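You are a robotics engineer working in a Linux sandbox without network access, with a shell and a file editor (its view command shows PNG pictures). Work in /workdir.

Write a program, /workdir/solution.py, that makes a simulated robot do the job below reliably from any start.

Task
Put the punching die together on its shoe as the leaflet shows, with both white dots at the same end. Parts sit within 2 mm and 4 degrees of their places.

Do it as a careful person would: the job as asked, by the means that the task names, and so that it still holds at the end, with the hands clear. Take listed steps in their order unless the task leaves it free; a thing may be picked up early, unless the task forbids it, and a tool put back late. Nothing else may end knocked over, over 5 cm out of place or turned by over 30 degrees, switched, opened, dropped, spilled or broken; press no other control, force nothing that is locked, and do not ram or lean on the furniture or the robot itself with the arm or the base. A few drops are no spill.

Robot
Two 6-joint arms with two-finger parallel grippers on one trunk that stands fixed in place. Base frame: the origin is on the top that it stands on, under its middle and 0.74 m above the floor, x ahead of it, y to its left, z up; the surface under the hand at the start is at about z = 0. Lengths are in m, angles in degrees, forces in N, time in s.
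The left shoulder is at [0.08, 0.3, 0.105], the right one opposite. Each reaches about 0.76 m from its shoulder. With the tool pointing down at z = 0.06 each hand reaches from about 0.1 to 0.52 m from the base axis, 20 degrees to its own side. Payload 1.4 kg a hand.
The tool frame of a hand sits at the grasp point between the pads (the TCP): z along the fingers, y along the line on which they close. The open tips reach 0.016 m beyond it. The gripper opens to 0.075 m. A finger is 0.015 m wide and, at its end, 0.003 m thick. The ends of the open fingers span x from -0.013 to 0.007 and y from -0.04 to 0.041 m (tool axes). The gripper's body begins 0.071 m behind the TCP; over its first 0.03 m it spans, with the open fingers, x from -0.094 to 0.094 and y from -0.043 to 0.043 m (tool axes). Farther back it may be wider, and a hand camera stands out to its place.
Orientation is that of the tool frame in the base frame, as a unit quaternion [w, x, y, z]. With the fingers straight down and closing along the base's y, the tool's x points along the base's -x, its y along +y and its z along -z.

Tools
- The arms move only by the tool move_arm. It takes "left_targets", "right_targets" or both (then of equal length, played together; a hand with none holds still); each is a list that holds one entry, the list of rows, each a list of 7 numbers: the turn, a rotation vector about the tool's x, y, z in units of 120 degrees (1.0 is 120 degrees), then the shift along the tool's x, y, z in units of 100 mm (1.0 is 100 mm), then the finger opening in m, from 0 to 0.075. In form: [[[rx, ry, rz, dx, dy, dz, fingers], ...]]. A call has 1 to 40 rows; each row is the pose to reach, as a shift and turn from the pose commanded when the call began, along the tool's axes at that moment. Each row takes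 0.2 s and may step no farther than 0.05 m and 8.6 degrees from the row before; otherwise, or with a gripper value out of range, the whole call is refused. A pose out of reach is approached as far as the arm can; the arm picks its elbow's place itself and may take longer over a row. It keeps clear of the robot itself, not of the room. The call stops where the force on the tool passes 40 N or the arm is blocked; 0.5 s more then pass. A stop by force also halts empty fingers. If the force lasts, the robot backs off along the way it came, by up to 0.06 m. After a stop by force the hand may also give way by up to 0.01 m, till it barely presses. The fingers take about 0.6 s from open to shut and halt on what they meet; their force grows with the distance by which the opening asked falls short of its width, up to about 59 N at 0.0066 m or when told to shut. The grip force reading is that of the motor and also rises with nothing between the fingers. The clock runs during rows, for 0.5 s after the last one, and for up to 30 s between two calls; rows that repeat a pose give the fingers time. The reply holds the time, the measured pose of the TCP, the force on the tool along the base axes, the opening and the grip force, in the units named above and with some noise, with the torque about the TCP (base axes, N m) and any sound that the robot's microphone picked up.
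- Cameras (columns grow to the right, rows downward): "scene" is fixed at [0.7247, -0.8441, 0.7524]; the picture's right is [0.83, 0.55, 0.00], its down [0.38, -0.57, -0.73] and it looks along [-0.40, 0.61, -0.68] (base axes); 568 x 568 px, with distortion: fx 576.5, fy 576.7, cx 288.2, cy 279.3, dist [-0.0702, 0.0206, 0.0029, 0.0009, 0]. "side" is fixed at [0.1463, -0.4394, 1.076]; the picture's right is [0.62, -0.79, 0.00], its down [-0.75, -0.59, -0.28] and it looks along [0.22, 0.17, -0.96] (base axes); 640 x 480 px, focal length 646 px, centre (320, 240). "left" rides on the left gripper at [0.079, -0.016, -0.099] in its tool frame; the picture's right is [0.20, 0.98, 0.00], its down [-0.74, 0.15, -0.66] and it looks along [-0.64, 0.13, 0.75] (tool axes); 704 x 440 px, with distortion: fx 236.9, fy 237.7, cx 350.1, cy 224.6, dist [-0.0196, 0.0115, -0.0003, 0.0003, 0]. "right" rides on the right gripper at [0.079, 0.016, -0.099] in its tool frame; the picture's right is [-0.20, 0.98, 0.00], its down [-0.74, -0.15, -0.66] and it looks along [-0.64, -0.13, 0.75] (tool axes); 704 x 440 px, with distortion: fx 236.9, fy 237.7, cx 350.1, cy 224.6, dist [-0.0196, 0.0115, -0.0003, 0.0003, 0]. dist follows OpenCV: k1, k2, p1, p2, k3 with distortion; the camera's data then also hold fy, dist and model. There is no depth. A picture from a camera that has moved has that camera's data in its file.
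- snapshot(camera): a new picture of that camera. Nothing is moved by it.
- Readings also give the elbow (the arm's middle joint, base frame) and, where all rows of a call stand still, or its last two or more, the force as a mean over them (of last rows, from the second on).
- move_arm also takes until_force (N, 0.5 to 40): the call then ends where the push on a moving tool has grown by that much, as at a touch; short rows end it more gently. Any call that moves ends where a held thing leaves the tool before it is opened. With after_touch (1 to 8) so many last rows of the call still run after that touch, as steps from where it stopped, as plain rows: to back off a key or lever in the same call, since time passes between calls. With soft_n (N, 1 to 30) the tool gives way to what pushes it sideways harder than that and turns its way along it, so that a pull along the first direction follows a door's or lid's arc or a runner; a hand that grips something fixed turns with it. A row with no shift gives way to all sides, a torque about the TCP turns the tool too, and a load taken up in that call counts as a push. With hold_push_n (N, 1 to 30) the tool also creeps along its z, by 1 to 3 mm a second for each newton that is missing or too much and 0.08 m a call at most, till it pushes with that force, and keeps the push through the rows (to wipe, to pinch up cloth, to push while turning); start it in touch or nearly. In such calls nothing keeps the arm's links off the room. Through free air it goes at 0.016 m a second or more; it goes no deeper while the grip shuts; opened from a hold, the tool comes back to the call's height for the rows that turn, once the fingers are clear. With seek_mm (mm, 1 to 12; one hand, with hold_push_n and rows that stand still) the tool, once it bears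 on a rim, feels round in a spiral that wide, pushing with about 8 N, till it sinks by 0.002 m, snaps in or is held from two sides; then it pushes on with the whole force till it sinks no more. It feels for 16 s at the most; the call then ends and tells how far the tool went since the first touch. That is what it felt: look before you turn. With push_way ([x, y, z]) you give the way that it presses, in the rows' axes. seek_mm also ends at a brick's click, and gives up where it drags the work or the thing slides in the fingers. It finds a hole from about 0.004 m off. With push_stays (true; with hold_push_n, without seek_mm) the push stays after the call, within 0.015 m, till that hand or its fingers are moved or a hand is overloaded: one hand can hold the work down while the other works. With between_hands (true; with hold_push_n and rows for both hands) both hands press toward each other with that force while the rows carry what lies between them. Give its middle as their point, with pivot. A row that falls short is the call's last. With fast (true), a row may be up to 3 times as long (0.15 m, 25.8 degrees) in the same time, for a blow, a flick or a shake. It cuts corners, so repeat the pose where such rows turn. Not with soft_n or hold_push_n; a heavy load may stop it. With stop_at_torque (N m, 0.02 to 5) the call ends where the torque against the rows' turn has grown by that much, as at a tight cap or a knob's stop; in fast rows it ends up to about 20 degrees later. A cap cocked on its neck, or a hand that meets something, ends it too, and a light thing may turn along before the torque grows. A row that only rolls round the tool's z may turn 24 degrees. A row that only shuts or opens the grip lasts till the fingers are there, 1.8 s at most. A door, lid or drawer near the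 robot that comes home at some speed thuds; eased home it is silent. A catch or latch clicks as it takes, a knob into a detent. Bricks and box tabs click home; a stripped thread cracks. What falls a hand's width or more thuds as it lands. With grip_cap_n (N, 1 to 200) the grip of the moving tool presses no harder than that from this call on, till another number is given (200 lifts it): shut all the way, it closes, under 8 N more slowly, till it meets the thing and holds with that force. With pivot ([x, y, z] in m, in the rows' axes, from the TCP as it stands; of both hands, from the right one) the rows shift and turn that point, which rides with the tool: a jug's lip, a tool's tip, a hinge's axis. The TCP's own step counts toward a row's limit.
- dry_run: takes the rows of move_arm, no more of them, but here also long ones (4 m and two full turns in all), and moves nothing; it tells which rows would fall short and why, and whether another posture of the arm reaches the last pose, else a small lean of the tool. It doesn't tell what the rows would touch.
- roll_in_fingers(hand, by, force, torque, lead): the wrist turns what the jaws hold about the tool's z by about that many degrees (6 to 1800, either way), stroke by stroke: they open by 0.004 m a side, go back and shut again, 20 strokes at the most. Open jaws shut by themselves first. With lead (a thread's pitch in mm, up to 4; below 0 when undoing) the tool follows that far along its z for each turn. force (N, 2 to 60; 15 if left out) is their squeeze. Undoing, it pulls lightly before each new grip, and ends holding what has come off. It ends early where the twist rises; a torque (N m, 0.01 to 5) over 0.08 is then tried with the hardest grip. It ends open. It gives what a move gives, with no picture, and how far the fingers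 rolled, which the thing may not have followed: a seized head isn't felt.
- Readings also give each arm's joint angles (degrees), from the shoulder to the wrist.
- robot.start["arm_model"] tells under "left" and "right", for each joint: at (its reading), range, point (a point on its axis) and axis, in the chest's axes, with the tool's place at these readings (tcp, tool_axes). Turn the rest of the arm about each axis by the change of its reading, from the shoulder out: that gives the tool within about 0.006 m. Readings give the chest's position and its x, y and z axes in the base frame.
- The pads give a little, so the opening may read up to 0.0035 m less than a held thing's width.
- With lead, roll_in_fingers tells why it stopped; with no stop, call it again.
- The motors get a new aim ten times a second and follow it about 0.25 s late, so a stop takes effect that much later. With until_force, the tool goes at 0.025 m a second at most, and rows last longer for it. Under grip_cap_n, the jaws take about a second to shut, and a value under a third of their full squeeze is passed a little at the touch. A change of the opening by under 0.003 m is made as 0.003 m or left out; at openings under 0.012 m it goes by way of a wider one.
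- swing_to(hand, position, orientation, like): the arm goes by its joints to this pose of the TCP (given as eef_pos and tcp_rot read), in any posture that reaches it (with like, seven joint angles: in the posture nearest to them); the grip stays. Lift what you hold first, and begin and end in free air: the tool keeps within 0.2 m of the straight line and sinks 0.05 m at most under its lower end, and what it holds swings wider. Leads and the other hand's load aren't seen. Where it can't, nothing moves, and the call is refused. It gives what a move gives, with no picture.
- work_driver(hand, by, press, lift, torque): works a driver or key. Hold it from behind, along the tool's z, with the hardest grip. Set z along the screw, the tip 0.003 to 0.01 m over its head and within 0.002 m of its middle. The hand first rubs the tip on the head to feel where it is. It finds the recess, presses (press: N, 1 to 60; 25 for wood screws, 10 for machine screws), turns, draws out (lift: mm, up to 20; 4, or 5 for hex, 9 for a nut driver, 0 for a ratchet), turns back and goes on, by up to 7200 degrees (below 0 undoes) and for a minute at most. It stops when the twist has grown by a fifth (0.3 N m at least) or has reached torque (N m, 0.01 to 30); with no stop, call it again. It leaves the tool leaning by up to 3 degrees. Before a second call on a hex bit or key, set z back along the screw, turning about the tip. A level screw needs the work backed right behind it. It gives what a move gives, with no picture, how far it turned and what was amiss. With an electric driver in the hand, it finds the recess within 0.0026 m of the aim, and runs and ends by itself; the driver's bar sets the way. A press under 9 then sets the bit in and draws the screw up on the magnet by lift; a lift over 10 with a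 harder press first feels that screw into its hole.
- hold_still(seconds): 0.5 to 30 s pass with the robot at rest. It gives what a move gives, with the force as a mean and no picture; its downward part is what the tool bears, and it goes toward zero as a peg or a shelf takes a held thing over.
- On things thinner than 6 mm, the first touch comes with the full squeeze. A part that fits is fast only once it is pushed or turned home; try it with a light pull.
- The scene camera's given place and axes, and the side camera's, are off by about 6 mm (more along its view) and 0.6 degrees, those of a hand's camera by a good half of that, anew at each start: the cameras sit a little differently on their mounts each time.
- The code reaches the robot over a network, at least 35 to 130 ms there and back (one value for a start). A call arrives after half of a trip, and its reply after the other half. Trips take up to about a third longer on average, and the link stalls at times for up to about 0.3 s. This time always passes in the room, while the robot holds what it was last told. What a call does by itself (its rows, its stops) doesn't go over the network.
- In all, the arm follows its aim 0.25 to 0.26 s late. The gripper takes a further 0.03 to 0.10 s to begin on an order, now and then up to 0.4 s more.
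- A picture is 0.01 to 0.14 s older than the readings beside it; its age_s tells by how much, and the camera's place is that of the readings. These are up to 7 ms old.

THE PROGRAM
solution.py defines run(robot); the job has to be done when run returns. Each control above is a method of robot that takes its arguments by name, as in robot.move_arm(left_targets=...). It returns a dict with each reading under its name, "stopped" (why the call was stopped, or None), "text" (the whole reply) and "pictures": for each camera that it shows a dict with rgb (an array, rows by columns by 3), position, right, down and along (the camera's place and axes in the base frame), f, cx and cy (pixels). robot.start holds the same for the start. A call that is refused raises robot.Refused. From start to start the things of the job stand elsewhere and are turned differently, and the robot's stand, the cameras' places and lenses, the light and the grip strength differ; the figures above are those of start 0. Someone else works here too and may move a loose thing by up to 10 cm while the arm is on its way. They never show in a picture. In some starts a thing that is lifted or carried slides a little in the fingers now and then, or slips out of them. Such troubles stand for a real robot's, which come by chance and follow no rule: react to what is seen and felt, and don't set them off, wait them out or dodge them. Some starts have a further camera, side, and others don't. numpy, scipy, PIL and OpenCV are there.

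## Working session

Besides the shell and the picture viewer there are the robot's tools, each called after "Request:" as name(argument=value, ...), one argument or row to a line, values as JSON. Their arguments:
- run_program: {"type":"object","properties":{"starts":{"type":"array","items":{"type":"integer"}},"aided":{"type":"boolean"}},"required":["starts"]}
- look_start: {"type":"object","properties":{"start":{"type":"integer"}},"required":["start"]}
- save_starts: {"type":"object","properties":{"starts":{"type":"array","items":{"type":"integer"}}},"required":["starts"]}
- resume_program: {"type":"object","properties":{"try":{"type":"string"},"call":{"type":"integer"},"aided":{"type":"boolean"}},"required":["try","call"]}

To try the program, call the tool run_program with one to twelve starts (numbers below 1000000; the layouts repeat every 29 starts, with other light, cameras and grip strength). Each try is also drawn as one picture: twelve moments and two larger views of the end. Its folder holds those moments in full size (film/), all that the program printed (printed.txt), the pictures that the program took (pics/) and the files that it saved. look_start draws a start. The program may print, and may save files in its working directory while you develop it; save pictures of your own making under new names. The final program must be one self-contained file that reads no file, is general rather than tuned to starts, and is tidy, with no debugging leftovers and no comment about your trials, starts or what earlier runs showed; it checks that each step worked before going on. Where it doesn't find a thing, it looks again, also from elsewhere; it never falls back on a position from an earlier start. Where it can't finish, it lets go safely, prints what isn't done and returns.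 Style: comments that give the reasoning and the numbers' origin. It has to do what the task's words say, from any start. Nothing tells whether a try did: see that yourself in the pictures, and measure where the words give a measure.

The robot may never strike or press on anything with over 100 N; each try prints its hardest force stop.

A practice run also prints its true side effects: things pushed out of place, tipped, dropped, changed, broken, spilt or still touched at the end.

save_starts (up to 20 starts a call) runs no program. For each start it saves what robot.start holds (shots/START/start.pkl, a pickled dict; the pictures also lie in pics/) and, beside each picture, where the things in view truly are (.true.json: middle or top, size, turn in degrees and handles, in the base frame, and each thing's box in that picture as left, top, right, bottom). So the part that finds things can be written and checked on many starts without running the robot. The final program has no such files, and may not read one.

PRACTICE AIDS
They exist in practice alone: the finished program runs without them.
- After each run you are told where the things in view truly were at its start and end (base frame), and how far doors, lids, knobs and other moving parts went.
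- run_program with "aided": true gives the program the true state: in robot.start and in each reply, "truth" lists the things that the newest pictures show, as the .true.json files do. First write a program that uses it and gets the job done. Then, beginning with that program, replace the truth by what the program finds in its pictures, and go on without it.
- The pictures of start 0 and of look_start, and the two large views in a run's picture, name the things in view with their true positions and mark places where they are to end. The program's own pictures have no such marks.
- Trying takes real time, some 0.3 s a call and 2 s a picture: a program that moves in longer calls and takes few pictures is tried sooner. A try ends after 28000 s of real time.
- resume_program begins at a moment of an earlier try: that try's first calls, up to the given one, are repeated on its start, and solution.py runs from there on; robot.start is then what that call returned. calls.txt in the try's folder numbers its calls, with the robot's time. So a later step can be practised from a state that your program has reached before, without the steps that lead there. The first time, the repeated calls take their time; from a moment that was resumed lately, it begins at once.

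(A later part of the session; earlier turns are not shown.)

```bash
cd /workdir && cat src/10_basics.py src/20_solids.py src/30_parts.py
```

```text
import functools
import itertools

import cv2
import numpy as np
from scipy.ndimage import gaussian_filter1d
from scipy.sparse import csr_matrix
from scipy.spatial import ConvexHull
from scipy.spatial.distance import cdist
from scipy.spatial.transform import Rotation

MM = 1e-3
DEG = np.pi / 180
UP = np.array([0.0, 0.0, 1.0])


# ---------------------------------------------------------------------------
# Poses: 4 x 4 matrices. Most helpers also take stacks of them.
# ---------------------------------------------------------------------------

def shift(x, y=0.0, z=0.0):
    """A pure translation, from three numbers or from a stack of points."""
    p = np.array([x, y, z]) if np.ndim(x) == 0 else np.asarray(x)
    pose = np.zeros(p.shape[:-1] + (4, 4)) + np.eye(4)
    pose[..., :3, 3] = p
    return pose


def spin(axis, angle):
    """A pure turn about coordinate axis 0, 1 or 2."""
    i, j = (axis + 1) % 3, (axis + 2) % 3
    pose = np.zeros(np.shape(angle) + (4, 4)) + np.eye(4)
    pose[..., i, i] = pose[..., j, j] = np.cos(angle)
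    pose[..., j, i] = np.sin(angle)
    pose[..., i, j] = -np.sin(angle)
    return pose


def twist(x):
    """The pose given by a rotation vector x[:3] and a shift x[3:]."""
    x = np.asarray(x, float)
    pose = shift(x[..., 3:])
    pose[..., :3, :3] = Rotation.from_rotvec(x[..., :3]).as_matrix()
    return pose


def untwist(pose):
    return np.concatenate([Rotation.from_matrix(pose[..., :3, :3]).as_rotvec(), pose[..., :3, 3]], -1)


def inverse(pose):
    out = np.zeros_like(pose) + np.eye(4)
    out[..., :3, :3] = np.swapaxes(pose[..., :3, :3], -1, -2)
    out[..., :3, 3:] = -out[..., :3, :3] @ pose[..., :3, 3:]
    return out


def apply(pose, points):
    """Points (n x 3, or one point) carried by a pose or by each pose of a stack."""
    points = np.asarray(points, float)
    moved = points @ np.swapaxes(pose[..., :3, :3], -1, -2)
    return moved + (pose[..., :3, 3] if points.ndim == 1 else pose[..., None, :3, 3])


def standing(x, y, yaw=0.0, z=0.0):
    return shift(x, y, z) @ spin(2, yaw)


def yaw_of(pose):
    return np.arctan2(pose[..., 1, 0], pose[..., 0, 0])


def lean_of(pose):
    return np.arccos(np.clip(pose[..., 2, 2], -1, 1))


def wrap(angle):
    return (angle + np.pi) % (2 * np.pi) - np.pi


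def norm(v):
    return np.linalg.norm(v, axis=-1)


def unit(v):
    return v / np.maximum(norm(v), 1e-12)[..., None]


# ---------------------------------------------------------------------------
# Arm kinematics. Lengths and limits are those of robot.start["arm_model"];
# the left arm is the right one's mirror image in its readings only.
# ---------------------------------------------------------------------------

SIDE = {"right": 1, "left": -1}
JOINT_AXES = (2, 1, 1, 1, 0, 2)
JOINT_STEPS = np.array([[0, 0, 0], [0.02, 0, 0], [0, 0, 0.264], [-0.06, 0, 0.245], [0, 0, 0.0739], [0, 0, 0]])
WRIST_TO_TCP = np.array([0.044, 0, 0.1664])
ELBOW_BEND = np.arctan2(0.06, 0.245)


def arm_base(hand):
    return np.array([0.06, -0.3 * SIDE[hand], 0.105])


def link_poses(hand, q):
    pose, poses = shift(arm_base(hand)), []
    for j, axis in enumerate(JOINT_AXES):
        pose = pose @ shift(JOINT_STEPS[j]) @ spin(axis, q[..., j])
        poses.append(pose)
    return poses


def forward(hand, q):
    return link_poses(hand, q)[5] @ shift(WRIST_TO_TCP)


def joints_for(hand, tool):
    """Closed-form inverse kinematics, elbow up; NaN where the pose is out of reach."""
    wrist = apply(tool, -WRIST_TO_TCP) - arm_base(hand)
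    q1 = np.arctan2(wrist[..., 1], wrist[..., 0])
    m = spin(2, -q1) @ tool
    pitch = np.arctan2(m[..., 0, 2], m[..., 2, 2]) % (2 * np.pi)
    q5 = -np.arcsin(np.clip(m[..., 1, 2], -1, 1))
    q6 = np.arctan2(m[..., 1, 0], m[..., 1, 1])
    upper, fore, last = norm(JOINT_STEPS[2:5])
    r = norm(wrist[..., :2]) - JOINT_STEPS[1, 0] - last * np.sin(pitch)
    z = wrist[..., 2] - last * np.cos(pitch)
    cosine = (r * r + z * z - upper ** 2 - fore ** 2) / (2 * upper * fore)
    bend = np.arccos(np.where(abs(cosine) < 1, cosine, np.nan))
    q2 = np.arctan2(r, z) - np.arctan2(fore * np.sin(bend), upper + fore * cosine)
    q3 = bend + ELBOW_BEND
    return np.stack([q1, q2, q3, pitch - q2 - q3, q5, q6], -1)


def jacobian(hand, q):
    """Turn and shift of the TCP (base axes) for each joint's unit turn."""
    links = link_poses(hand, q)
    tcp = apply(links[5], WRIST_TO_TCP)
    axes = np.array([link[:3, axis] for link, axis in zip(links, JOINT_AXES)])
    return np.hstack([axes, np.cross(axes, tcp - np.array([link[:3, 3] for link in links]))]).T


def tool_pose(point, heading, pitch):
    """The tool at a point with its jaws level, fingers leaning by pitch toward the heading."""
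    return shift(np.asarray(point, float)) @ spin(2, heading) @ spin(1, np.pi - pitch)


# ---------------------------------------------------------------------------
# Solids: convex bodies that give edges to look for, hide other edges and
# have to be kept clear of.
# ---------------------------------------------------------------------------

class Solid:
    def __init__(self, points, planes=None):
        self.points = np.array(points, float)
        if planes is None:
            planes = np.unique(ConvexHull(self.points).equations.round(6), axis=0)
        self.planes = planes
        self.centre = (self.points.min(0) + self.points.max(0)) / 2
        self.radius = norm(self.points - self.centre).max()

    def distance(self, points):
        """Signed distance; beside an edge or corner it errs on the short side."""
        return (points @ self.planes[:, :3].T + self.planes[:, 3]).max(-1)

    def hides(self, eye, points, grow):
        """Whether the body, grown by that much, lies between the eye and each point."""
        start = eye @ self.planes[:, :3].T + self.planes[:, 3] - grow
        rate = (points - eye) @ self.planes[:, :3].T
        t = -start / np.where(abs(rate) < 1e-12, 1e-12, rate)
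        enter = np.where(rate < 0, t, 0).max(1)
        leave = np.where(rate < 0, 1, t).min(1)
        return enter < np.minimum(leave, 1)

    def edges(self, eye):
        """The outline as seen from the eye: start and end points of its pieces."""
        ahead = unit(self.centre - eye)
        across = unit(np.cross(ahead, np.eye(3)[np.argmin(abs(ahead))]))
        rays = self.points - eye
        flat = rays @ np.array([across, np.cross(ahead, across)]).T / np.maximum(rays @ ahead, 1e-3)[:, None]
        ring = self.points[cv2.convexHull(flat.astype(np.float32), returnPoints=False)[:, 0]]
        return ring, np.roll(ring, -1, 0)


class Box(Solid):
    def __init__(self, length, width, z0, z1, x=0.0):
        self.low, self.high = np.array([x - length / 2, -width / 2, z0]), np.array([x + length / 2, width / 2, z1])
        super().__init__(list(itertools.product(*zip(self.low, self.high))))

    def distance(self, points):
        out = np.maximum(self.low - points, points - self.high)
        return norm(np.maximum(out, 0)) + np.minimum(out.max(-1), 0)

    def edges(self, eye):
        """Every edge that borders a face turned to the eye."""
        facing = np.where(self.points == self.low, eye < self.low, eye > self.high)
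        pairs = [(i, i | bit) for axis, bit in enumerate((4, 2, 1)) for i in range(8)
                 if not i & bit and np.delete(facing[i], axis).any()]
        return self.points[[i for i, _ in pairs]], self.points[[j for _, j in pairs]]


def circle(radius, z, x=0.0, y=0.0, count=48):
    a = np.arange(count) * 2 * np.pi / count
    return np.c_[x + radius * np.cos(a), y + radius * np.sin(a), np.full(count, z)]


class Cylinder(Solid):
    def __init__(self, diameter, z0, z1, bevel=0.0):
        self.r, self.z0, self.z1 = diameter / 2, z0, z1
        profile = [(self.r - bevel, z0), (self.r, z0 + bevel), (self.r, z1 - bevel), (self.r - bevel, z1)]
        sides = np.c_[circle(1, 0, count=16), np.full(16, -self.r)]
        super().__init__(np.vstack([circle(r, z) for r, z in dict.fromkeys(profile)]),
                         np.vstack([sides, [0, 0, 1, -z1], [0, 0, -1, z0]]))

    def distance(self, points):
        side = norm(points[..., :2]) - self.r
        end = np.maximum(self.z0 - points[..., 2], points[..., 2] - self.z1)
        return np.hypot(np.maximum(side, 0), np.maximum(end, 0)) + np.minimum(np.maximum(side, end), 0)


# ---------------------------------------------------------------------------
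# The parts. Sizes are as measured in close pictures. A part's frame lies in
# the middle of its foot; on the plates x runs away from the white dot.
# ---------------------------------------------------------------------------

class Kind:
    """A shape: solids, and rims (diameter, z, x, y) of the bores and dots on top of them."""

    def __init__(self, name, solids, rims=()):
        self.name, self.solids = name, solids
        self.rims = [circle(d / 2 * MM, *np.multiply(place, MM)) for d, *place in rims]
        self.points = np.vstack([solid.points for solid in solids])
        self.height = self.points[:, 2].max()
        self.radius = norm(self.points[:, :2]).max()
        self.size = norm(self.points).max()
        self.round = all(isinstance(solid, Cylinder) for solid in solids)


def rod(diameter, z0, z1, bevel=0.0):
    return Cylinder(diameter * MM, z0 * MM, z1 * MM, bevel * MM)


def slab(length, width, thickness):
    return Box(length * MM, width * MM, 0, thickness * MM)


SHOE = Kind("shoe", [slab(196, 90, 24)],
            [(16.2, 24, -74, 0), (16.2, 24, 74, 0), (22.2, 24, -25, 0), (28.2, 24, 25, 0), (8, 24, -50, -28.6)])
STRIPPER = Kind("stripper plate", [slab(180, 36, 11)],
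                [(16.5, 11, -74, 0), (16.5, 11, 74, 0), (21, 11, -25, 0), (27, 11, 25, 0), (8, 11, -50, -11)])
TOP_PLATE = Kind("top plate", [slab(184, 44, 18), rod(20, 18, 45.5)], [(16.7, 18, -74, 0), (16.7, 18, 74, 0)])
PILLAR = Kind("pillar", [rod(15.9, 0, 112, 1)])
COLLAR = Kind("collar", [rod(28, 0, 14, 0.8)], [(17, 13.5)])
SMALL_BUTTON = Kind("small button", [rod(21.8, 0, 28, 1)], [(8.6, 27)])
LARGE_BUTTON = Kind("large button", [rod(27.6, 0, 28, 1)], [(13.7, 27)])
RED_SPRING = Kind("red spring", [rod(20, 0, 28, 0.5)], [(9.8, 28)])
YELLOW_SPRING = Kind("yellow spring", [rod(26, 0, 28, 0.5)], [(14.7, 28)])
SMALL_PUNCH = Kind("small punch", [rod(18, 36, 46), rod(8, 0, 36)])
LARGE_PUNCH = Kind("large punch", [rod(24, 36, 46), rod(13, 0, 36)])
RACK = Kind("rack", [slab(222, 48, 25)], [(17, 25, -85, 0), (17, 25, -28.3, 0), (9.5, 25, 28.3, 0), (14.5, 25, 85, 0)])
# The leaflet leans back by 30 degrees on an easel; its face looks along -y.
LEAFLET_FACE = np.array([(-210, -96, 0), (210, -96, 0), (210, 54, 265), (-210, 54, 265)]) * MM
LEAFLET = Kind("leaflet", [Solid(np.vstack([LEAFLET_FACE, LEAFLET_FACE + [0, MM, 0]]))])
EASEL = Kind("easel", [Solid(np.vstack([LEAFLET_FACE, LEAFLET_FACE[:2] * [1, -1, 1]]))])
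DOTS = {SHOE: SHOE.rims[-1].mean(0), STRIPPER: STRIPPER.rims[-1].mean(0)}


class Thing:
    def __init__(self, kind, pose):
        self.kind, self.pose = kind, pose

    def distance(self, points):
        local = apply(inverse(self.pose), points)
        return np.min([solid.distance(local) for solid in self.kind.solids], 0)

    def hides(self, eye, points, grow):
        back = inverse(self.pose)
        eye, points = apply(back, eye), apply(back, points)
        return np.any([solid.hides(eye, points, grow) for solid in self.kind.solids], 0)


# ---------------------------------------------------------------------------
# The gripper, in its tool frame, as measured in pictures of it (mm).
# ---------------------------------------------------------------------------

OPEN = 0.075
# A finger's corners: x, distance outward from its pad, z.
FINGER = np.array([(7, 0, 16), (7, 3, 16), (-3, 0, 16), (-3, 3, 16), (7, 8, -8), (-26, 0, -8), (7, 26, -48),
                   (-62, 0, -50), (-62, 26, -50), (7, 0, -68), (7, 26, -68), (-62, 0, -68), (-62, 26, -68)]) * MM
FINGERTIP = np.array([6, 1.5, 15.5]) * MM
GRIPPER_BODY = Box(0.086, 0.09, -0.115, -0.062, x=-0.044)


def on_both_fingers(points, opening):
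    points = np.atleast_2d(points) + [0, opening / 2, 0]
    return points, points * [1, -1, 1]


@functools.lru_cache(maxsize=None)
def gripper_shape(opening):
    return Kind("gripper", [GRIPPER_BODY] + [Solid(corners) for corners in on_both_fingers(FINGER, opening)])
```

```bash
cd /workdir && cat src/40_arm.py src/50_pictures.py
```

```text
# ---------------------------------------------------------------------------
# One arm: what its readings mean, and how to bring it where it should be.
# ---------------------------------------------------------------------------

class Trouble(Exception):
    """A step did not go as planned; the message says what was seen or felt."""


# Friction holds each joint back like a dead band. These half-widths are a little under what the
# readings show on a reversal, so that corrections creep up on the goal and do not overshoot.
PLAY = np.array([0.08, 0.22, 0.2, 0.55, 0.3, 0.3]) * DEG
# An arm's errors: six joint offsets, the sag of joints 2 to 4 under a unit of gravity_loads, and the turn
# and shift of its camera's mount and of its base. Spreads and usual values are as calibrations give them.
OFFSETS, SAG, MOUNT, BASE = slice(0, 6), slice(6, 9), slice(9, 15), slice(15, 21)
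ERROR_SPREAD = np.r_[np.array([0.5, 1, 1, 3, 3, 3, 0.3, 0.3, 0.4, 0.4, 0.4, 0.4]) * DEG, np.array([4, 4, 7]) * MM,
                     np.array([0.3, 0.7, 0.1]) * DEG, np.array([8, 5, 3]) * MM]
USUAL_ERRORS = np.r_[np.zeros(6), np.array([0.25, 0.15, 0.95]) * DEG, np.zeros(7), -0.8 * DEG, np.zeros(4)]
ROW_SHIFT, ROW_TURN = 0.038, 6.5 * DEG  # a row may step 0.05 m and 8.6 degrees; the rest is for PLAY


def gravity_loads(q):
    """The arm's own weight on joints 2 to 4, roughly in proportion to the links' masses."""
    wrist = 0.5 * np.sin(q[..., 1] + q[..., 2] + q[..., 3])
    elbow = wrist + np.sin(q[..., 1] + q[..., 2] - ELBOW_BEND)
    zero = np.zeros_like(wrist)
    return np.stack([zero, elbow + 1.2 * np.sin(q[..., 1]), elbow, wrist, zero, zero], -1)


def joint_errors(q, errors):
    """True minus read joint angles."""
    return errors[OFFSETS] + gravity_loads(q) * np.r_[0, errors[SAG], 0, 0]


def base_error(hand, errors):
    return shift(arm_base(hand)) @ twist(errors[BASE]) @ shift(-arm_base(hand))


def true_tool(hand, q, errors):
    return base_error(hand, errors) @ forward(hand, q + joint_errors(q, errors))


def pose_from_axes(axes, position):
    pose = shift(np.array(position, float))
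    pose[:3, :3] = Rotation.from_matrix(np.transpose(axes)).as_matrix()
    return pose


def given_camera_pose(data):
    return pose_from_axes([data["right"], data["down"], data["along"]], data["position"])


class Arm:
    def __init__(self, robot, hand):
        self.robot, self.hand = robot, hand
        model = robot.start["arm_model"][hand]
        tool = pose_from_axes(model["tool_axes"], np.add(model["tcp"], [0, 0, arm_base(hand)[2]]))
        self.given_mount = inverse(tool) @ given_camera_pose(robot.start["pictures"][hand])
        self.errors = USUAL_ERRORS.copy()
        self.local = np.eye(4)  # what the latest picture shows beyond these errors
        self.q = joints_for(hand, tool)
        self.aim = self.q.copy()  # the commanded pose, as joint angles
        self.goal = self.q.copy()  # the readings that this command was meant to give
        self.way = np.zeros(6)  # the sense in which each joint turned last
        self.bias = np.zeros(6)  # command minus reading, apart from friction: mostly the load
        self.opening = self.width = OPEN
        self.held = None  # the thing in the fingers
        self.in_hand = None  # and its pose in the tool frame

    @property
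    def mount(self):
        return self.given_mount @ twist(self.errors[MOUNT])

    @property
    def pose(self):
        return self.pose_at(self.q)

    def pose_at(self, q):
        """Where the tool truly is at these readings."""
        return self.local @ true_tool(self.hand, q, self.errors)

    def joints_at(self, pose):
        true = joints_for(self.hand, inverse(self.local @ base_error(self.hand, self.errors)) @ pose)
        return true - joint_errors(true - self.errors[OFFSETS], self.errors)

    def read(self, reply):
        """The position is read more finely than the joints, so they are worked out from it."""
        w, x, y, z = reply[self.hand + "_tcp_rot"]
        tool = shift(np.array(reply[self.hand + "_eef_pos"], float))
        tool[:3, :3] = Rotation.from_quat([x, y, z, w]).as_matrix()
        a, s = reply[self.hand + "_joint angles"], SIDE[self.hand]
        coarse = np.array([a[0] * s, a[1], a[3], a[4], (a[5] - 90) * s, a[6] * s]) * DEG
        have = forward(self.hand, coarse)
        miss = np.r_[untwist(tool @ inverse(have))[:3], tool[:3, 3] - have[:3, 3]]
        weight = 1 / np.repeat([0.07 * DEG, 0.08 * MM], 3)
        rows = np.vstack([jacobian(self.hand, coarse) * weight[:, None], np.eye(6) / (0.04 * DEG)])
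        self.q = coarse + np.linalg.lstsq(rows, np.r_[miss * weight, np.zeros(6)], rcond=None)[0]
        self.width = reply[self.hand + "_width"]
        if self.held:
            self.held.pose = self.pose @ self.in_hand

    def play(self, aims):
        """Sends joint aims as rows; 24 rows at most turn the tool by less than half a turn."""
        for first in range(0, len(aims), 24):
            chunk = np.array(aims[first:first + 24])
            steps = untwist(inverse(forward(self.hand, self.aim)) @ forward(self.hand, chunk))
            rows = np.c_[steps[:, :3] / (120 * DEG), steps[:, 3:] / 0.1, np.full(len(chunk), self.opening)]
            reply = self.robot.move_arm(**{self.hand + "_targets": [rows.tolist()]})
            self.read(reply)
            if reply["stopped"]:
                # After a stop the command is the measured pose.
                self.aim, self.goal = self.q.copy(), self.q.copy()
                self.way, self.bias = np.zeros(6), np.zeros(6)
                raise Trouble(reply["stopped"])
            self.aim = chunk[-1]

    def follow(self, goals, step=ROW_SHIFT, rest=2, free=True):
        """Goes through these readings, with each joint's command ahead by its friction.

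        In free air the lag that is left shows the load and is allowed for from then on.
        """
        aims, last, heading_from = [], self.goal, self.q if free else self.goal
        for goal in goals:
            change = goal - heading_from
            self.way = np.where(abs(change) > 0.01 * DEG, np.sign(change), self.way)
            span = np.linspace(last, goal, 9)
            tools = forward(self.hand, span)
            moves = untwist(inverse(tools[:-1]) @ tools[1:])
            count = max(8 * norm(moves[:, 3:]).max() / step, 8 * norm(moves[:, :3]).max() / ROW_TURN, 1)
            shares = np.linspace(0, 1, int(np.ceil(count)) + 1)[1:]
            if count > 2:  # half steps at both ends keep the load from swinging
                shares = np.r_[shares[0] / 3, shares[:-1], 1 - shares[0] / 3, 1]
            aims += [last + (goal - last) * share + self.bias + PLAY * self.way for share in shares]
            last = heading_from = goal
        self.goal = last
        self.play(aims + aims[-1:] * rest)
        if free:
            self.bias = np.clip(self.aim - self.q - PLAY * self.way, -6 * DEG, 6 * DEG)
            self.goal = self.q.copy()

    def set_opening(self, opening):
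        self.opening = float(np.clip(opening, 0, OPEN))
        self.play([self.aim] * 4)


# ---------------------------------------------------------------------------
# Pictures, and the calibration of the arms from the grain of the bench top.
# ---------------------------------------------------------------------------

GAMMA = 2.2
SIFT = cv2.SIFT_create(1200, contrastThreshold=0.01, edgeThreshold=12)


def tints(rgb):
    """Log brightness, red over green, and green over blue."""
    level = np.log(rgb + 4)
    return level @ np.array([[1 / 3, 1, 0], [1 / 3, -1, 1], [1 / 3, 0, -1]], np.float32)


class Picture:
    def __init__(self, arm, data):
        self.arm, self.rgb = arm, data["rgb"]
        self.focal = np.array([data["f"], data.get("fy", data["f"])])
        self.centre = np.array([data["cx"], data["cy"]]) - 0.5  # pixel middles lie on whole numbers here
        self.dist = np.array(data.get("dist", np.zeros(5)), float)
        self.q = joints_for(arm.hand, given_camera_pose(data) @ inverse(arm.given_mount))
        if np.isnan(self.q).any():
            self.q = arm.q
        self.pose = arm.pose_at(self.q) @ arm.mount
        self.width = arm.width
        self.own = np.zeros(6)  # this picture's turn and shift beyond the arm's errors

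    @property
    def eye(self):
        return self.pose[:3, 3]

    @property
    def tool(self):
        return self.pose @ inverse(self.arm.mount)

    @property
    def gripper(self):
        return Thing(gripper_shape(self.width), self.tool)

    def project(self, points, pose=None):
        """Pixels of points; those behind the camera land far outside the picture."""
        pose = self.pose if pose is None else pose
        local = (points - pose[:3, 3]) @ pose[:3, :3]
        ahead = local[..., 2] > 0.005
        depth = np.where(ahead, local[..., 2], 1)
        a, b = np.where(ahead, local[..., 0] / depth, 9), local[..., 1] / depth
        k1, k2, p1, p2, k3 = self.dist
        r = np.minimum(a * a + b * b, 4)
        gain = 1 + r * (k1 + r * (k2 + r * k3))
        return np.stack([a * gain + 2 * p1 * a * b + p2 * (r + 2 * a * a),
                         b * gain + p1 * (r + 2 * b * b) + 2 * p2 * a * b], -1) * self.focal + self.centre

    def rays(self, pixels):
        """Directions in the camera's frame, scaled to a depth of 1."""
        matrix = np.array([[self.focal[0], 0, self.centre[0]], [0, self.focal[1], self.centre[1]], [0, 0, 1]])
        flat = cv2.undistortPoints(np.asarray(pixels, float).reshape(-1, 1, 2), matrix, self.dist)[:, 0]
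        return np.c_[flat, np.ones(len(flat))]

    def inside(self, pixels, margin=0):
        size = np.array(self.rgb.shape[1::-1])
        return ((pixels >= margin) & (pixels <= size - 1 - margin)).all(-1)

    @staticmethod
    def sample(image, pixels):
        return cv2.remap(image, pixels.astype(np.float32), None, cv2.INTER_LINEAR)

    def clear_of_gripper(self):
        mask = np.ones(self.rgb.shape[:2], np.uint8)
        for solid in gripper_shape(self.width).solids:
            outline = cv2.convexHull(self.project(solid.points, self.arm.mount).astype(np.int32))
            cv2.fillConvexPoly(mask, outline, 0)
        return cv2.erode(mask, np.ones((5, 5), np.uint8))

    def tints_beside_wood(self):
        """Tints as differences from the bench's wood, which takes out the light and the camera's cast."""
        tint = tints(self.rgb.astype(np.float32))
        rows, columns = np.mgrid[4:tint.shape[0]:8, 4:tint.shape[1]:8].reshape(2, -1)
        looks_down = self.rays(np.c_[columns, rows]) @ self.pose[2, :3] < -0.4
        some = tint[rows, columns][looks_down]
        woody = some[(abs(some[:, 1] - 0.22) < 0.17) & (abs(some[:, 2] - 0.42) < 0.27) & (some[:, 0] > 3.8)]
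        return tint - (np.median(woody, 0) if len(woody) > 20 else np.float32([4.8, 0.2, 0.4]))

    def wood(self):
        tint = cv2.GaussianBlur(self.tints_beside_wood(), (0, 0), 1)
        return ((abs(tint) < [0.7, 0.05, 0.11]).all(-1) & (self.clear_of_gripper() > 0)).astype(np.float32)

    def find_grain(self):
        """Features of the wood, taken in a view from straight above so that all pictures agree."""
        height = self.eye[2]
        self.cell, half = max(height / 300, 0.7 * MM), 300
        middle = self.eye[:2] + self.pose[:2, 2] * height
        steps = np.arange(-half, half) * self.cell
        spots = np.stack(np.broadcast_arrays(middle[0] + steps[:, None], middle[1] + steps, 0.0), -1)
        pixels = self.project(spots)
        valid = ((self.sample(self.wood(), pixels) > 0.99) & (norm(spots - self.eye) < 2.4 * height)).astype(np.float32)
        grey = np.log(self.sample(self.rgb.mean(2, dtype=np.float32), pixels) + 4)
        shade = cv2.GaussianBlur(grey * valid, (0, 0), 12) / (cv2.GaussianBlur(valid, (0, 0), 12) + 1e-6)
        view = np.clip(128 + 700 * (grey - shade) * valid, 0, 255).astype(np.uint8)
        found = SIFT.detect(view, cv2.erode(valid.astype(np.uint8), np.ones((11, 11), np.uint8)))
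        found = [cv2.KeyPoint(*k.pt, k.size, 0, k.response, k.octave)
                 for k in {k.pt: k for k in found if k.size < 14}.values()]
        self.grain = np.zeros((0, 3))
        if len(found) >= 10:
            found, marks = SIFT.compute(view, found)
            cells = np.array([k.pt[::-1] for k in found]) - 0.25 - half
            self.grain = np.c_[middle + cells * self.cell, np.zeros(len(cells))]
            self.grain_marks = np.sqrt(marks / (marks.sum(1, keepdims=True) + 1e-6))
            self.grain_rays = self.rays(self.project(self.grain))


def shared_grain(a, b, slack):
    """Rays of the same spots of grain in two pictures whose poses may be off by the slack (m)."""
    if not len(a.grain) or not len(b.grain):
        return None
    alike = np.where(cdist(a.grain, b.grain) < slack, a.grain_marks @ b.grain_marks.T, 0)
    partner = alike.argmax(1)
    second, best = np.partition(alike, -2, 1)[:, -2:].T
    mine = np.flatnonzero((best > 0.85) & (1 - best < 0.7 * (1 - second))
                          & (alike.argmax(0)[partner] == np.arange(len(partner))))
    if len(mine) < 10:
        return None
    theirs = partner[mine]
    agree = cv2.findHomography(a.grain[mine, :2], b.grain[theirs, :2], cv2.RANSAC, 1.5 * max(a.cell, b.cell))[1]
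    if agree is None or agree.sum() < 10:
        return None
    keep = np.flatnonzero(agree)
    keep = keep[::1 + len(keep) // 80]
    return a.grain_rays[mine[keep]], b.grain_rays[theirs[keep]]


def fingertip_pixels(pictures):
    """The tips of the open fingers. The brightest of all pictures shows them dark on a light ground."""
    first = pictures[0]
    light = np.sort([(p.rgb.mean(2) / 255) ** GAMMA for p in pictures], 0)[-2]
    light = np.minimum(light, np.percentile(light[:len(light) // 2], 30))  # an even ground, as light as the wood
    tips = []
    for tip in on_both_fingers(FINGERTIP, first.width):
        left, top = first.project(tip[0], first.arm.mount).astype(int) - 26
        patch = cv2.resize(light[top:top + 74, left:left + 52], None, fx=4, fy=4, interpolation=cv2.INTER_CUBIC)
        dark = patch < (np.median(patch[:40]) + np.percentile(patch[-60:], 10)) / 2
        labels = cv2.connectedComponents(dark.astype(np.uint8))[1]
        rows, columns = np.nonzero(labels == np.bincount(labels[-8:][dark[-8:]], minlength=1).argmax())
        if rows.min() > 3:
            end = rows < rows.min() + 6
            tips.append((tip[0], np.array([left + (columns[end].mean() + 0.5) / 4, top + rows.min() / 4]) - 0.5))
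    return tips


class Calibration:
    """Finds both arms' errors by making all pictures agree on where the grain lies."""
    OWN_SPREAD = np.repeat([0.15 * DEG, 0.6 * MM], 3)  # what such fits leave over from pose to pose

    def __init__(self, arms):
        self.arms, self.pictures, self.links, self.tips = list(arms), [], [], []

    def add(self, picture, slack, most=20):
        picture.find_grain()
        if len(picture.grain):
            middle = picture.grain.mean(0)
            shared = [np.sum(norm(p.grain - middle) < 0.15) for p in self.pictures]
            for other in np.argsort(shared)[::-1][:most]:
                # The lower picture is the sharper one, so its spots are carried into the other.
                pair = sorted([(other, self.pictures[other]), (len(self.pictures), picture)], key=lambda p: p[1].eye[2])
                rays = shared_grain(pair[0][1], pair[1][1], slack) if shared[other] else None
                if rays:
                    self.links.append(np.c_[np.tile([pair[0][0], pair[1][0]], (len(rays[0]), 1)), rays[0], rays[1]])
        self.pictures.append(picture)

    def cameras(self, errors):
        poses = np.zeros((len(self.pictures), 4, 4))
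        for arm, mine in zip(self.arms, errors.reshape(2, -1)):
            which = [i for i, p in enumerate(self.pictures) if p.arm is arm]
            q = np.array([self.pictures[i].q for i in which]).reshape(-1, 6)
            poses[which] = true_tool(arm.hand, q, mine) @ arm.given_mount @ twist(mine[MOUNT])
        return poses

    def grain_equations(self, cameras, tolerance):
        """Normal equations in each camera's own turn and shift, from misses in pixels."""
        links = np.vstack(self.links)
        i, j, from_i, from_j = links[:, 0].astype(int), links[:, 1].astype(int), links[:, 2:5], links[:, 5:]
        turn_i, turn_j, focal = cameras[i, :3, :3], cameras[j, :3, :3], self.pictures[0].focal[0]
        ray = np.einsum("nab,nb->na", turn_i, from_i)
        length = -cameras[i, 2, 3] / ray[:, 2]
        seen = np.einsum("nba,nb->na", turn_j, cameras[i, :3, 3] + ray * length[:, None] - cameras[j, :3, 3])
        flat = seen[:, :2] / seen[:, 2:]
        miss = (flat - from_j[:, :2]) * focal
        by_seen = np.concatenate([np.tile(np.eye(2), (len(i), 1, 1)), -flat[..., None]], 2) * focal / seen[:, 2:, None]
        along_ray = np.eye(3) - ray[:, :, None] * UP / ray[:, 2:, None]
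        by_spot = by_seen @ np.swapaxes(turn_j, 1, 2) @ along_ray @ turn_i
        slopes = np.concatenate([np.cross((from_i * length[:, None])[:, None], by_spot), by_spot,
                                 np.cross(by_seen, seen[:, None]), -by_seen], 2)
        weight = 1 / np.sqrt(1 + (miss ** 2).sum(1) / tolerance ** 2) / 0.7
        columns = np.c_[6 * i[:, None] + np.arange(6), 6 * j[:, None] + np.arange(6)]
        matrix = csr_matrix(((slopes * weight[:, None, None]).ravel(),
                             (np.repeat(np.arange(2 * len(i)), 12), np.repeat(columns, 2, 0).ravel())),
                            shape=(2 * len(i), 6 * len(cameras)))
        self.miss = np.median(norm(miss))
        return (matrix.T @ matrix).toarray(), matrix.T @ (miss * weight[:, None]).ravel()

    def tip_misses(self, errors):
        mounts = {arm: arm.given_mount @ twist(mine[MOUNT]) for arm, mine in zip(self.arms, errors.reshape(2, -1))}
        return np.ravel([p.project(tip, mounts[p.arm]) - pixel for p, tip, pixel in self.tips]) / 0.3

    def solve(self, tolerances):
        """Gauss-Newton steps that trust misses up to each of the tolerances (pixels) in turn."""
        count = 2 * len(USUAL_ERRORS)
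        x = np.concatenate([arm.errors for arm in self.arms] + [p.own for p in self.pictures])
        usual = np.r_[USUAL_ERRORS, USUAL_ERRORS, np.zeros(len(x) - count)]
        spread = np.r_[ERROR_SPREAD, ERROR_SPREAD, np.tile(self.OWN_SPREAD, len(self.pictures))]
        nudges = np.eye(count) * 1e-6
        for tolerance in tolerances if self.links else ():
            errors, cameras = x[:count], self.cameras(x[:count])
            matrix, pull = self.grain_equations(cameras @ twist(x[count:].reshape(-1, 6)), tolerance)
            moved = np.array([inverse(cameras) @ self.cameras(errors + nudge) for nudge in nudges])
            chain = np.c_[moved[..., [2, 0, 1, 0, 1, 2], [1, 2, 0, 3, 3, 3]].reshape(count, -1).T * 1e6, np.eye(len(pull))]
            matrix, pull = chain.T @ matrix @ chain + np.diag(spread ** -2), chain.T @ pull + (x - usual) / spread ** 2
            tips = self.tip_misses(errors)
            slopes = np.array([self.tip_misses(errors + nudge) - tips for nudge in nudges]) * 1e6
            matrix[:count, :count] += slopes @ slopes.T
            pull[:count] += slopes @ tips
            x = x - np.linalg.solve(matrix, pull)
        for arm, mine in zip(self.arms, x[:count].reshape(2, -1)):
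            arm.errors = mine
        for picture, camera, own in zip(self.pictures, self.cameras(x[:count]), x[count:].reshape(-1, 6)):
            picture.own, picture.pose = own, camera @ twist(own)
            picture.arm.local = picture.pose @ inverse(camera)
```

```bash
cd /workdir && cat src/60_fit.py src/65_find.py
```

```text
# ---------------------------------------------------------------------------
# Measuring a thing's pose by laying its model's edges on those in pictures.
# ---------------------------------------------------------------------------

LIGHT = ((np.arange(256) / 255) ** GAMMA).astype(np.float32)
# Brightness and two colour differences; these count extra, since the wood's grain hardly shows in them.
CHANNELS = np.array([[0.33, 0.34, 0.33], [1.2, -1.2, 0], [0, 1, -1]], np.float32).T
EDGE_STEP = 2.0  # pixels between the points at which an edge is looked for
FAINT_EDGE = 3.0  # grey levels per pixel: about the strongest of the wood's grain


def spaced_along(starts, ends, step):
    """Evenly spaced points on a chain of straight pieces, with their directions."""
    lengths = norm(ends - starts)
    before = np.r_[0, np.cumsum(lengths)]
    at = np.arange(step / 2, before[-1], step)
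    piece = np.searchsorted(before, at) - 1
    along = unit(ends - starts)[piece]
    return starts[piece] + along * (at - before[piece])[:, None], along


def visible_edges(thing, picture, others):
    """Points and directions of the thing's edges that nothing known hides from the picture."""
    eye = apply(inverse(thing.pose), picture.eye)
    pixel = norm(eye - [0, 0, thing.kind.height / 2]) / picture.focal[0]
    step = max(EDGE_STEP * pixel, thing.kind.radius / 30)
    chains = [solid.edges(eye) for solid in thing.kind.solids]
    chains += [(rim, np.roll(rim, -1, 0)) for rim in thing.kind.rims if eye[2] > rim[0, 2]]
    pieces = [spaced_along(*chain, step) for chain in chains]
    owner = np.concatenate([np.full(len(piece[0]), i) for i, piece in enumerate(pieces)])
    points, along = map(np.vstack, zip(*pieces))
    seen = np.ones(len(points), bool)
    for i, solid in enumerate(thing.kind.solids):
        seen &= (owner == i) | ~solid.hides(eye, points, -0.1 * MM - 1.2 * MM * (owner.max() >= len(thing.kind.solids)))
    points, along = apply(thing.pose, points[seen]), along[seen] @ thing.pose[:3, :3].T
    seen = picture.inside(picture.project(points), 6)
    # An edge within a pixel or two of something in front of it cannot be told from that thing's.
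    seen &= ~picture.gripper.hides(picture.eye, points, 0.8 * MM)
    nearer = points + unit(picture.eye - points) * 3 * pixel
    for other in others:
        offset = other.pose[:3, 3] - picture.eye
        aside = norm(np.cross(offset, unit(thing.pose[:3, 3] - picture.eye)))
        if other is not thing and aside < other.kind.size + thing.kind.size:
            seen &= ~other.hides(picture.eye, nearer, pixel)
    return points[seen], along[seen]


def edge_frames(picture, points, along):
    pixels = picture.project(points)
    way = unit(picture.project(points + along * 1e-4) - pixels)
    return pixels, way, way[:, ::-1] * [1, -1]


def nearest_edges(picture, points, along, reach):
    """For each point the picture's edge beside it: pixel, normal and strength.

    Blur acts on the light itself, so the edge is placed in linear light and not in grey levels.
    """
    pixels, way, normal = edge_frames(picture, points, along)
    offsets = np.arange(-reach - 2, reach + 2.01, 0.5)
    grid = (pixels[:, None, None] + normal[:, None, None] * offsets[:, None, None]
            + way[:, None, None] * np.array([-1, 0, 1])[:, None])
    light = picture.sample(cv2.LUT(picture.rgb, LIGHT), grid.reshape(len(points), -1, 2))
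    light = light.reshape(len(points), -1, 3, 3).mean(2)
    grey_per_light = 255 / GAMMA * (light.mean(1, keepdims=True) + 0.003) ** (1 / GAMMA - 1)
    slope = norm(gaussian_filter1d((light * grey_per_light) @ CHANNELS, 1.2, axis=1, order=1)) * 2
    peak = np.zeros(slope.shape, bool)
    peak[:, 4:-4] = (slope[:, 4:-4] >= slope[:, 3:-5]) & (slope[:, 4:-4] > slope[:, 5:-3])
    best = np.clip(np.argmax(slope * peak * np.exp(-(offsets / reach) ** 2), 1), 1, len(offsets) - 2)
    before, top, after = (slope[np.arange(len(points)), best + i] for i in (-1, 0, 1))
    found = offsets[best] + np.clip(0.25 * (before - after) / np.minimum(before - 2 * top + after, -1e-6), -0.5, 0.5)
    return pixels + normal * found[:, None], normal, top * peak[np.arange(len(points)), best]


def best_shift(picture, points, along, reach):
    """The shift in whole pixels at which the picture's slopes run most nearly across the edges."""
    points, along = points[::1 + len(points) // 150], along[::1 + len(points) // 150]
    pixels, way, normal = edge_frames(picture, points, along)
    smooth = cv2.GaussianBlur(picture.rgb.astype(np.float32) @ CHANNELS, (0, 0), 0.8)
    shifts = np.array(list(itertools.product(range(-reach, reach + 1), repeat=2)))
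    by_x, by_y = (picture.sample(cv2.Sobel(smooth, -1, *order, scale=1 / 8), pixels + shifts[:, None])
                  for order in ((1, 0), (0, 1)))
    across, lengthwise = (norm(by_x * v[:, :1] + by_y * v[:, 1:]) for v in (normal.astype(np.float32), way.astype(np.float32)))
    return shifts[((across - lengthwise) / (across + lengthwise + 5)).mean(1).argmax()]


class Fit:
    """Moves things as one rigid body until their edges lie on those in the pictures.

    spread tells how far the body may be off: turns, then shifts, in the axes of the anchor.
    With search (pixels) the first picture is searched that far before the fine steps.
    Afterwards: move (to be applied to the poses), support (the share of the visible edges
    that the pictures bear out), count (of edge points) and doubt (what is left of spread).
    """

    def __init__(self, things, pictures, spread, others=(), anchor=None, search=0, reaches=(4, 2.5, 1.5)):
        self.anchor = things[0].pose if anchor is None else anchor
        self.spread = np.r_[np.maximum(spread, 1e-6), 0.2]  # the last: outlines seem up to 0.2 pixels wider or narrower
        self.x, self.doubt = np.zeros(7), self.spread
        self.support, self.count = 0.0, 0
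        for stage, reach in enumerate((search,) * (search > 0) + tuple(reaches)):
            moved = [Thing(thing.kind, self.move @ thing.pose) for thing in things]
            around = moved + [other for other in others if other not in things]
            views = []
            for picture in pictures:
                points, along = map(np.vstack, zip(*(visible_edges(thing, picture, around) for thing in moved)))
                if len(points) < 6:
                    continue
                if search and not stage:
                    pixels, _, normal = edge_frames(picture, points, along)
                    found = pixels + best_shift(picture, points, along, reach), normal, np.full(len(points), 20.0)
                    views = [(picture, apply(inverse(self.move), points), *found, np.zeros(len(points)))]
                    break
                found = nearest_edges(picture, points, along, reach)
                middle = picture.project(moved[0].pose[:3, 3] + UP * moved[0].kind.height / 2)
                outward = np.sign(((found[0] - middle) * found[1]).sum(1))
                views.append((picture, apply(inverse(self.move), points), *found, outward))
            if not views:
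                self.support, self.count = 0.0, 0
                return
            self.settle(views, max(reach / 4, 0.35))

    @property
    def move(self):
        return self.move_by(self.x)

    def move_by(self, x):
        return self.anchor @ twist(x[:6]) @ inverse(self.anchor)

    def misses(self, views, x):
        move = self.move_by(x)
        return np.concatenate([((picture.project(apply(move, points)) - pixels) * normal).sum(1) + outward * x[6]
                               for picture, points, pixels, normal, _, outward in views])

    def settle(self, views, tolerance):
        strength = np.concatenate([view[4] for view in views])
        trust = strength ** 2 / (strength ** 2 + (2 * FAINT_EDGE) ** 2)
        misses = self.misses(views, self.x)
        slopes = np.array([self.misses(views, self.x + nudge) - misses for nudge in np.eye(7) * 1e-6]).T * 1e6
        for _ in range(4):
            # Neighbouring points err alike, so each counts as if it were good to 0.7 pixels only.
            weight = trust / (1 + (misses / tolerance) ** 2) / 0.7 ** 2
            matrix = slopes.T @ (slopes * weight[:, None]) + np.diag(self.spread ** -2)
            step = -np.linalg.solve(matrix, slopes.T @ (weight * misses) + self.x / self.spread ** 2)
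            self.x, misses = self.x + step, misses + slopes @ step
        self.doubt = np.sqrt(np.diag(np.linalg.inv(matrix)))
        self.support, self.count = np.mean(trust / (1 + (misses / 0.8) ** 4)), len(misses)


def spread_of(shift_mm, height_mm=0.0, yaw_deg=0.0, lean_deg=0.0):
    return np.r_[lean_deg * DEG, lean_deg * DEG, yaw_deg * DEG, shift_mm * MM, shift_mm * MM, height_mm * MM]


# ---------------------------------------------------------------------------
# Finding things. The pictures are laid over each other at the height of a
# kind's top, where only that kind is sharp. Patches of its colour and size
# are then tried against the pictures' edges.
# ---------------------------------------------------------------------------

# Tints beside the wood, with their spreads, as read off the parts' tops in many pictures.
STEEL = (-0.1, -0.13, -0.23), (0.45, 0.05, 0.08)
BLACK = (-1.05, -0.15, -0.30), (0.3, 0.05, 0.08)
TINTS = {
    LEAFLET: ((0.3, -0.15, -0.25), (0.3, 0.05, 0.08)),
    SHOE: ((-0.58, -0.19, -0.33), (0.25, 0.04, 0.07)),
    STRIPPER: ((-0.38, -0.36, -0.48), (0.3, 0.08, 0.1)),
    TOP_PLATE: ((0.15, -0.14, -0.24), (0.35, 0.05, 0.07)),
    PILLAR: STEEL, SMALL_BUTTON: STEEL, LARGE_BUTTON: STEEL, SMALL_PUNCH: BLACK, LARGE_PUNCH: BLACK,
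    COLLAR: ((-0.5, 0.17, 0.36), (0.35, 0.07, 0.16)),
    RED_SPRING: ((-0.4, 0.55, -0.13), (0.35, 0.2, 0.15)),
    YELLOW_SPRING: ((-0.1, 0.06, 0.65), (0.35, 0.06, 0.25)),
}
PILLAR_IN_RACK = 4 * MM  # the rack's holes end this far over the bench
SURE = 0.2  # the least score of a find: its edge support times the root of its colour share; real parts reach 0.35 to 0.7


def clear_views(pictures, thing, others, count):
    """The pictures that show the thing's top largest."""
    top = thing.pose[:3, 3] + UP * thing.kind.height / 2
    marks = np.vstack([top, apply(thing.pose, thing.kind.points[::1 + len(thing.kind.points) // 8])])
    worth = []
    for picture in pictures:
        seen = picture.inside(picture.project(marks), 6) & ~picture.gripper.hides(picture.eye, marks, 2 * MM)
        for other in others:
            if other is not thing and other.kind.size > 0.1:
                seen &= ~other.hides(picture.eye, marks, -3 * MM)
        worth.append(seen.mean() ** 2 * abs(picture.eye[2] - top[2]) / norm(top - picture.eye) ** 3)
    return [pictures[i] for i in np.argsort(worth)[::-1][:count] if worth[i] > 0.1 * max(worth)]


def dot_contrast(thing, pictures):
    """How much lighter the white dot's place is than the same place at the other end."""
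    places = apply(thing.pose, DOTS[thing.kind] * np.array([[1, 1, 1], [-1, -1, 1]]))
    levels = []
    for picture in pictures:
        pixels = picture.project(places)
        seen = picture.inside(pixels, 2) & ~picture.gripper.hides(picture.eye, places, 2 * MM)
        levels.append(np.where(seen, picture.sample(picture.tints_beside_wood(), pixels[None])[0, :, 0], np.nan))
    plain = TINTS[thing.kind][0][0]
    here, there = (np.median(seen[seen == seen]) if (seen == seen).any() else None for seen in np.reshape(levels, (-1, 2)).T)
    if here is None or there is None:  # a dot is lighter than its plate by 0.8 or so
        return 0.0 if here is there else here - plain - 0.4 if there is None else plain + 0.4 - there
    return here - there


class Sweep:
    CELL, COARSE = 2 * MM, 5

    def __init__(self, pictures, low, high):
        self.pictures, self.low = pictures, np.array(low, float)
        counts = np.ceil((np.array(high) - self.low) / (self.CELL * self.COARSE)).astype(int)
        self.shape = tuple(counts * self.COARSE)
        self.knots = self.spot(np.moveaxis(np.indices(counts), 0, -1) * self.COARSE + (self.COARSE - 1) / 2)
        self.tints = [picture.tints_beside_wood() for picture in pictures]
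        self.clear = [picture.clear_of_gripper().astype(np.float32) for picture in pictures]

    def spot(self, cells):
        return self.low + np.asarray(cells) * self.CELL

    def views(self, images, z):
        """Each image as it falls on the level z, and how much its picture can tell there."""
        knots = np.dstack([self.knots, np.full(self.knots.shape[:2], z)])
        for picture, image, clear in zip(self.pictures, images, self.clear):
            pixels = picture.project(knots)
            if picture.eye[2] > z + 0.01 and picture.inside(pixels).any():
                size = (picture.eye[2] - z) / norm(knots - picture.eye) ** 3
                pixels, size = (cv2.resize(a.astype(np.float32), self.shape[::-1]) for a in (pixels, size ** 1.5))
                yield picture.sample(image, pixels), size * (picture.sample(clear, pixels) > 0.99)

    def share(self, tint, z):
        """For each cell of the level z, the share of the pictures that show that tint there."""
        mean, spread = np.float32(tint)
        alike = [np.exp(-0.25 * (((image - mean) / spread) ** 2 @ np.ones(3, np.float32))) for image in self.tints]
        total, weights = np.zeros((2,) + self.shape, np.float32)
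        for view, weight in self.views(alike, z):
            total += view * weight
            weights += weight
        return total / (weights + 0.3)

    def seen_against_wood(self, levels):
        """For each level, the cells that some picture shows in front of bare wood: they are empty."""
        woods = [cv2.erode(picture.wood(), np.ones((3, 3))) for picture in self.pictures]
        return [np.any([(view > 0.99) & (weight > 0.3) for view, weight in self.views(woods, z)], 0) for z in levels]

    @staticmethod
    def peaks(score, count, apart):
        score = score.copy()
        for _ in range(count):
            cell = np.unravel_index(score.argmax(), score.shape)
            if score[cell] < 0.1:
                return
            yield cell
            cv2.circle(score, (int(cell[1]), int(cell[0])), int(apart), 0, -1)

    def round_guesses(self, kind, foot, free):
        radius = norm(np.moveaxis(np.indices((25, 25)), 0, -1) - 12) * self.CELL
        bore = norm(kind.rims[0][0, :2]) if kind.rims else -1
        top = (radius > bore) & (radius < kind.radius - 0.5 * MM)
        around = (radius > kind.radius + 3 * MM) & (radius < kind.radius + 9 * MM)
        score = cv2.filter2D(self.share(TINTS[kind], foot + kind.height), -1, top / top.sum() - around / around.sum()) * free
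        return [(standing(*self.spot(cell), z=foot), score[cell]) for cell in self.peaks(score, 5, 8)]

    def flat_guesses(self, layers, free, turn):
        """layers: (share, low corner, high corner, width of a border that lacks the tint), in the kind's frame."""
        offsets = (np.moveaxis(np.indices((125, 125)), 0, -1) - 62) * 2 * self.CELL
        yaws = np.arange(0, turn, 5 * DEG)
        scores = np.zeros((len(yaws),) + free[::2, ::2].shape, np.float32)
        for share, low, high, border in layers:
            share = cv2.blur(share, (3, 3))[::2, ::2]
            for score, yaw in zip(scores, yaws):
                local = offsets @ spin(2, yaw)[:2, :2]
                outside = np.maximum(low - local, local - high).max(-1)
                on, beside = outside < 0, (outside > 2 * MM) & (outside < border)
                score += cv2.filter2D(share, -1, on / on.sum() - beside / beside.sum()) / len(layers)
        best = scores.max(0) * free[::2, ::2]
        return [(standing(*self.spot(np.multiply(cell, 2)), yaws[scores[:, cell[0], cell[1]].argmax()]), best[cell])
                for cell in self.peaks(best, 3, 6)]

    def guesses(self, kind, others, foot):
        cells = self.spot(np.moveaxis(np.indices(self.shape)[:, ::2, ::2], 0, -1))
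        points = np.dstack([cells, np.full(cells.shape[:2], 5 * MM)])
        free = np.ones(cells.shape[:2], np.float32)
        for other in others:
            if {kind, other.kind} != {PILLAR, RACK}:
                free *= other.distance(points) > 4 * MM
        free = cv2.resize(free, self.shape[::-1], interpolation=cv2.INTER_NEAREST)
        if kind.round:
            return self.round_guesses(kind, foot, free)
        if kind is RACK:
            # It hardly differs from the bench in colour, but the pillars stand in its first two holes.
            pillars = [other.pose[:2, 3] for other in others if other.kind is PILLAR]
            first = RACK.rims[0].mean(0)[0]
            return [(standing(*a, np.arctan2(*(b - a)[::-1])) @ shift(-first), 0.5) for a, b in itertools.permutations(pillars, 2)]
        if kind is LEAFLET:
            # A level cut through the sloping sheet is a strip, and the higher the farther back.
            front, back = LEAFLET_FACE[0], LEAFLET_FACE[2]
            cuts = [front + (back - front) * z / back[2] for z in (0.0, 0.07, 0.14)]
            return self.flat_guesses([(self.share(TINTS[kind], z), np.array([-0.21, y]), np.array([0.21, y + 0.025]), 0.025)
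                                      for _, y, z in cuts], free, 2 * np.pi)
        plate = kind.solids[0]
        return self.flat_guesses([(self.share(TINTS[kind], plate.high[2]), plate.low[:2], plate.high[:2], 0.014)], free, np.pi)

    def candidates(self, kind, others):
        """Things of that kind which the pictures may show, each with its score."""
        found = []
        for pose, colour in self.guesses(kind, others, PILLAR_IN_RACK if kind is PILLAR else 0.0):
            thing = Thing(kind, pose)
            views = clear_views(self.pictures, thing, others, 5)
            reaches = (10, 6, 4, 2.5) if kind is LEAFLET else (5, 3, 1.5)
            fit = Fit([thing], views, spread_of(4 if kind.round else 8, yaw_deg=0 if kind.round else 3), others, reaches=reaches)
            thing.pose = fit.move @ thing.pose
            if kind in DOTS:
                if dot_contrast(thing, views[:3]) < 0:
                    thing.pose = thing.pose @ spin(2, np.pi)
                fit = Fit([thing], views, spread_of(3, yaw_deg=2), others, reaches=(3, 1.5))
                thing.pose = fit.move @ thing.pose
            found.append((fit.support * np.sqrt(colour), thing))
        return found

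    def find(self, kinds, others):
        """One thing for each entry of kinds, as far as they are found. Large ones first: they hide small ones."""
        things = []
        flat = [[kind] for kind in kinds if not kind.round and kind is not RACK]
        for group in flat + [[kind for kind in kinds if kind.round], [RACK] * (RACK in kinds)]:
            found = [one for kind in dict.fromkeys(group) for one in self.candidates(kind, others + things)]
            for score, thing in sorted(found, key=lambda one: -one[0]):
                taken = any(other.kind.round and norm(other.pose[:2, 3] - thing.pose[:2, 3]) < 0.018 for other in things)
                if score > SURE and thing.kind in group and not (taken and thing.kind.round):
                    group.remove(thing.kind)
                    things.append(thing)
                    if thing.kind is LEAFLET:
                        others = others + [Thing(EASEL, thing.pose)]
        return things
```

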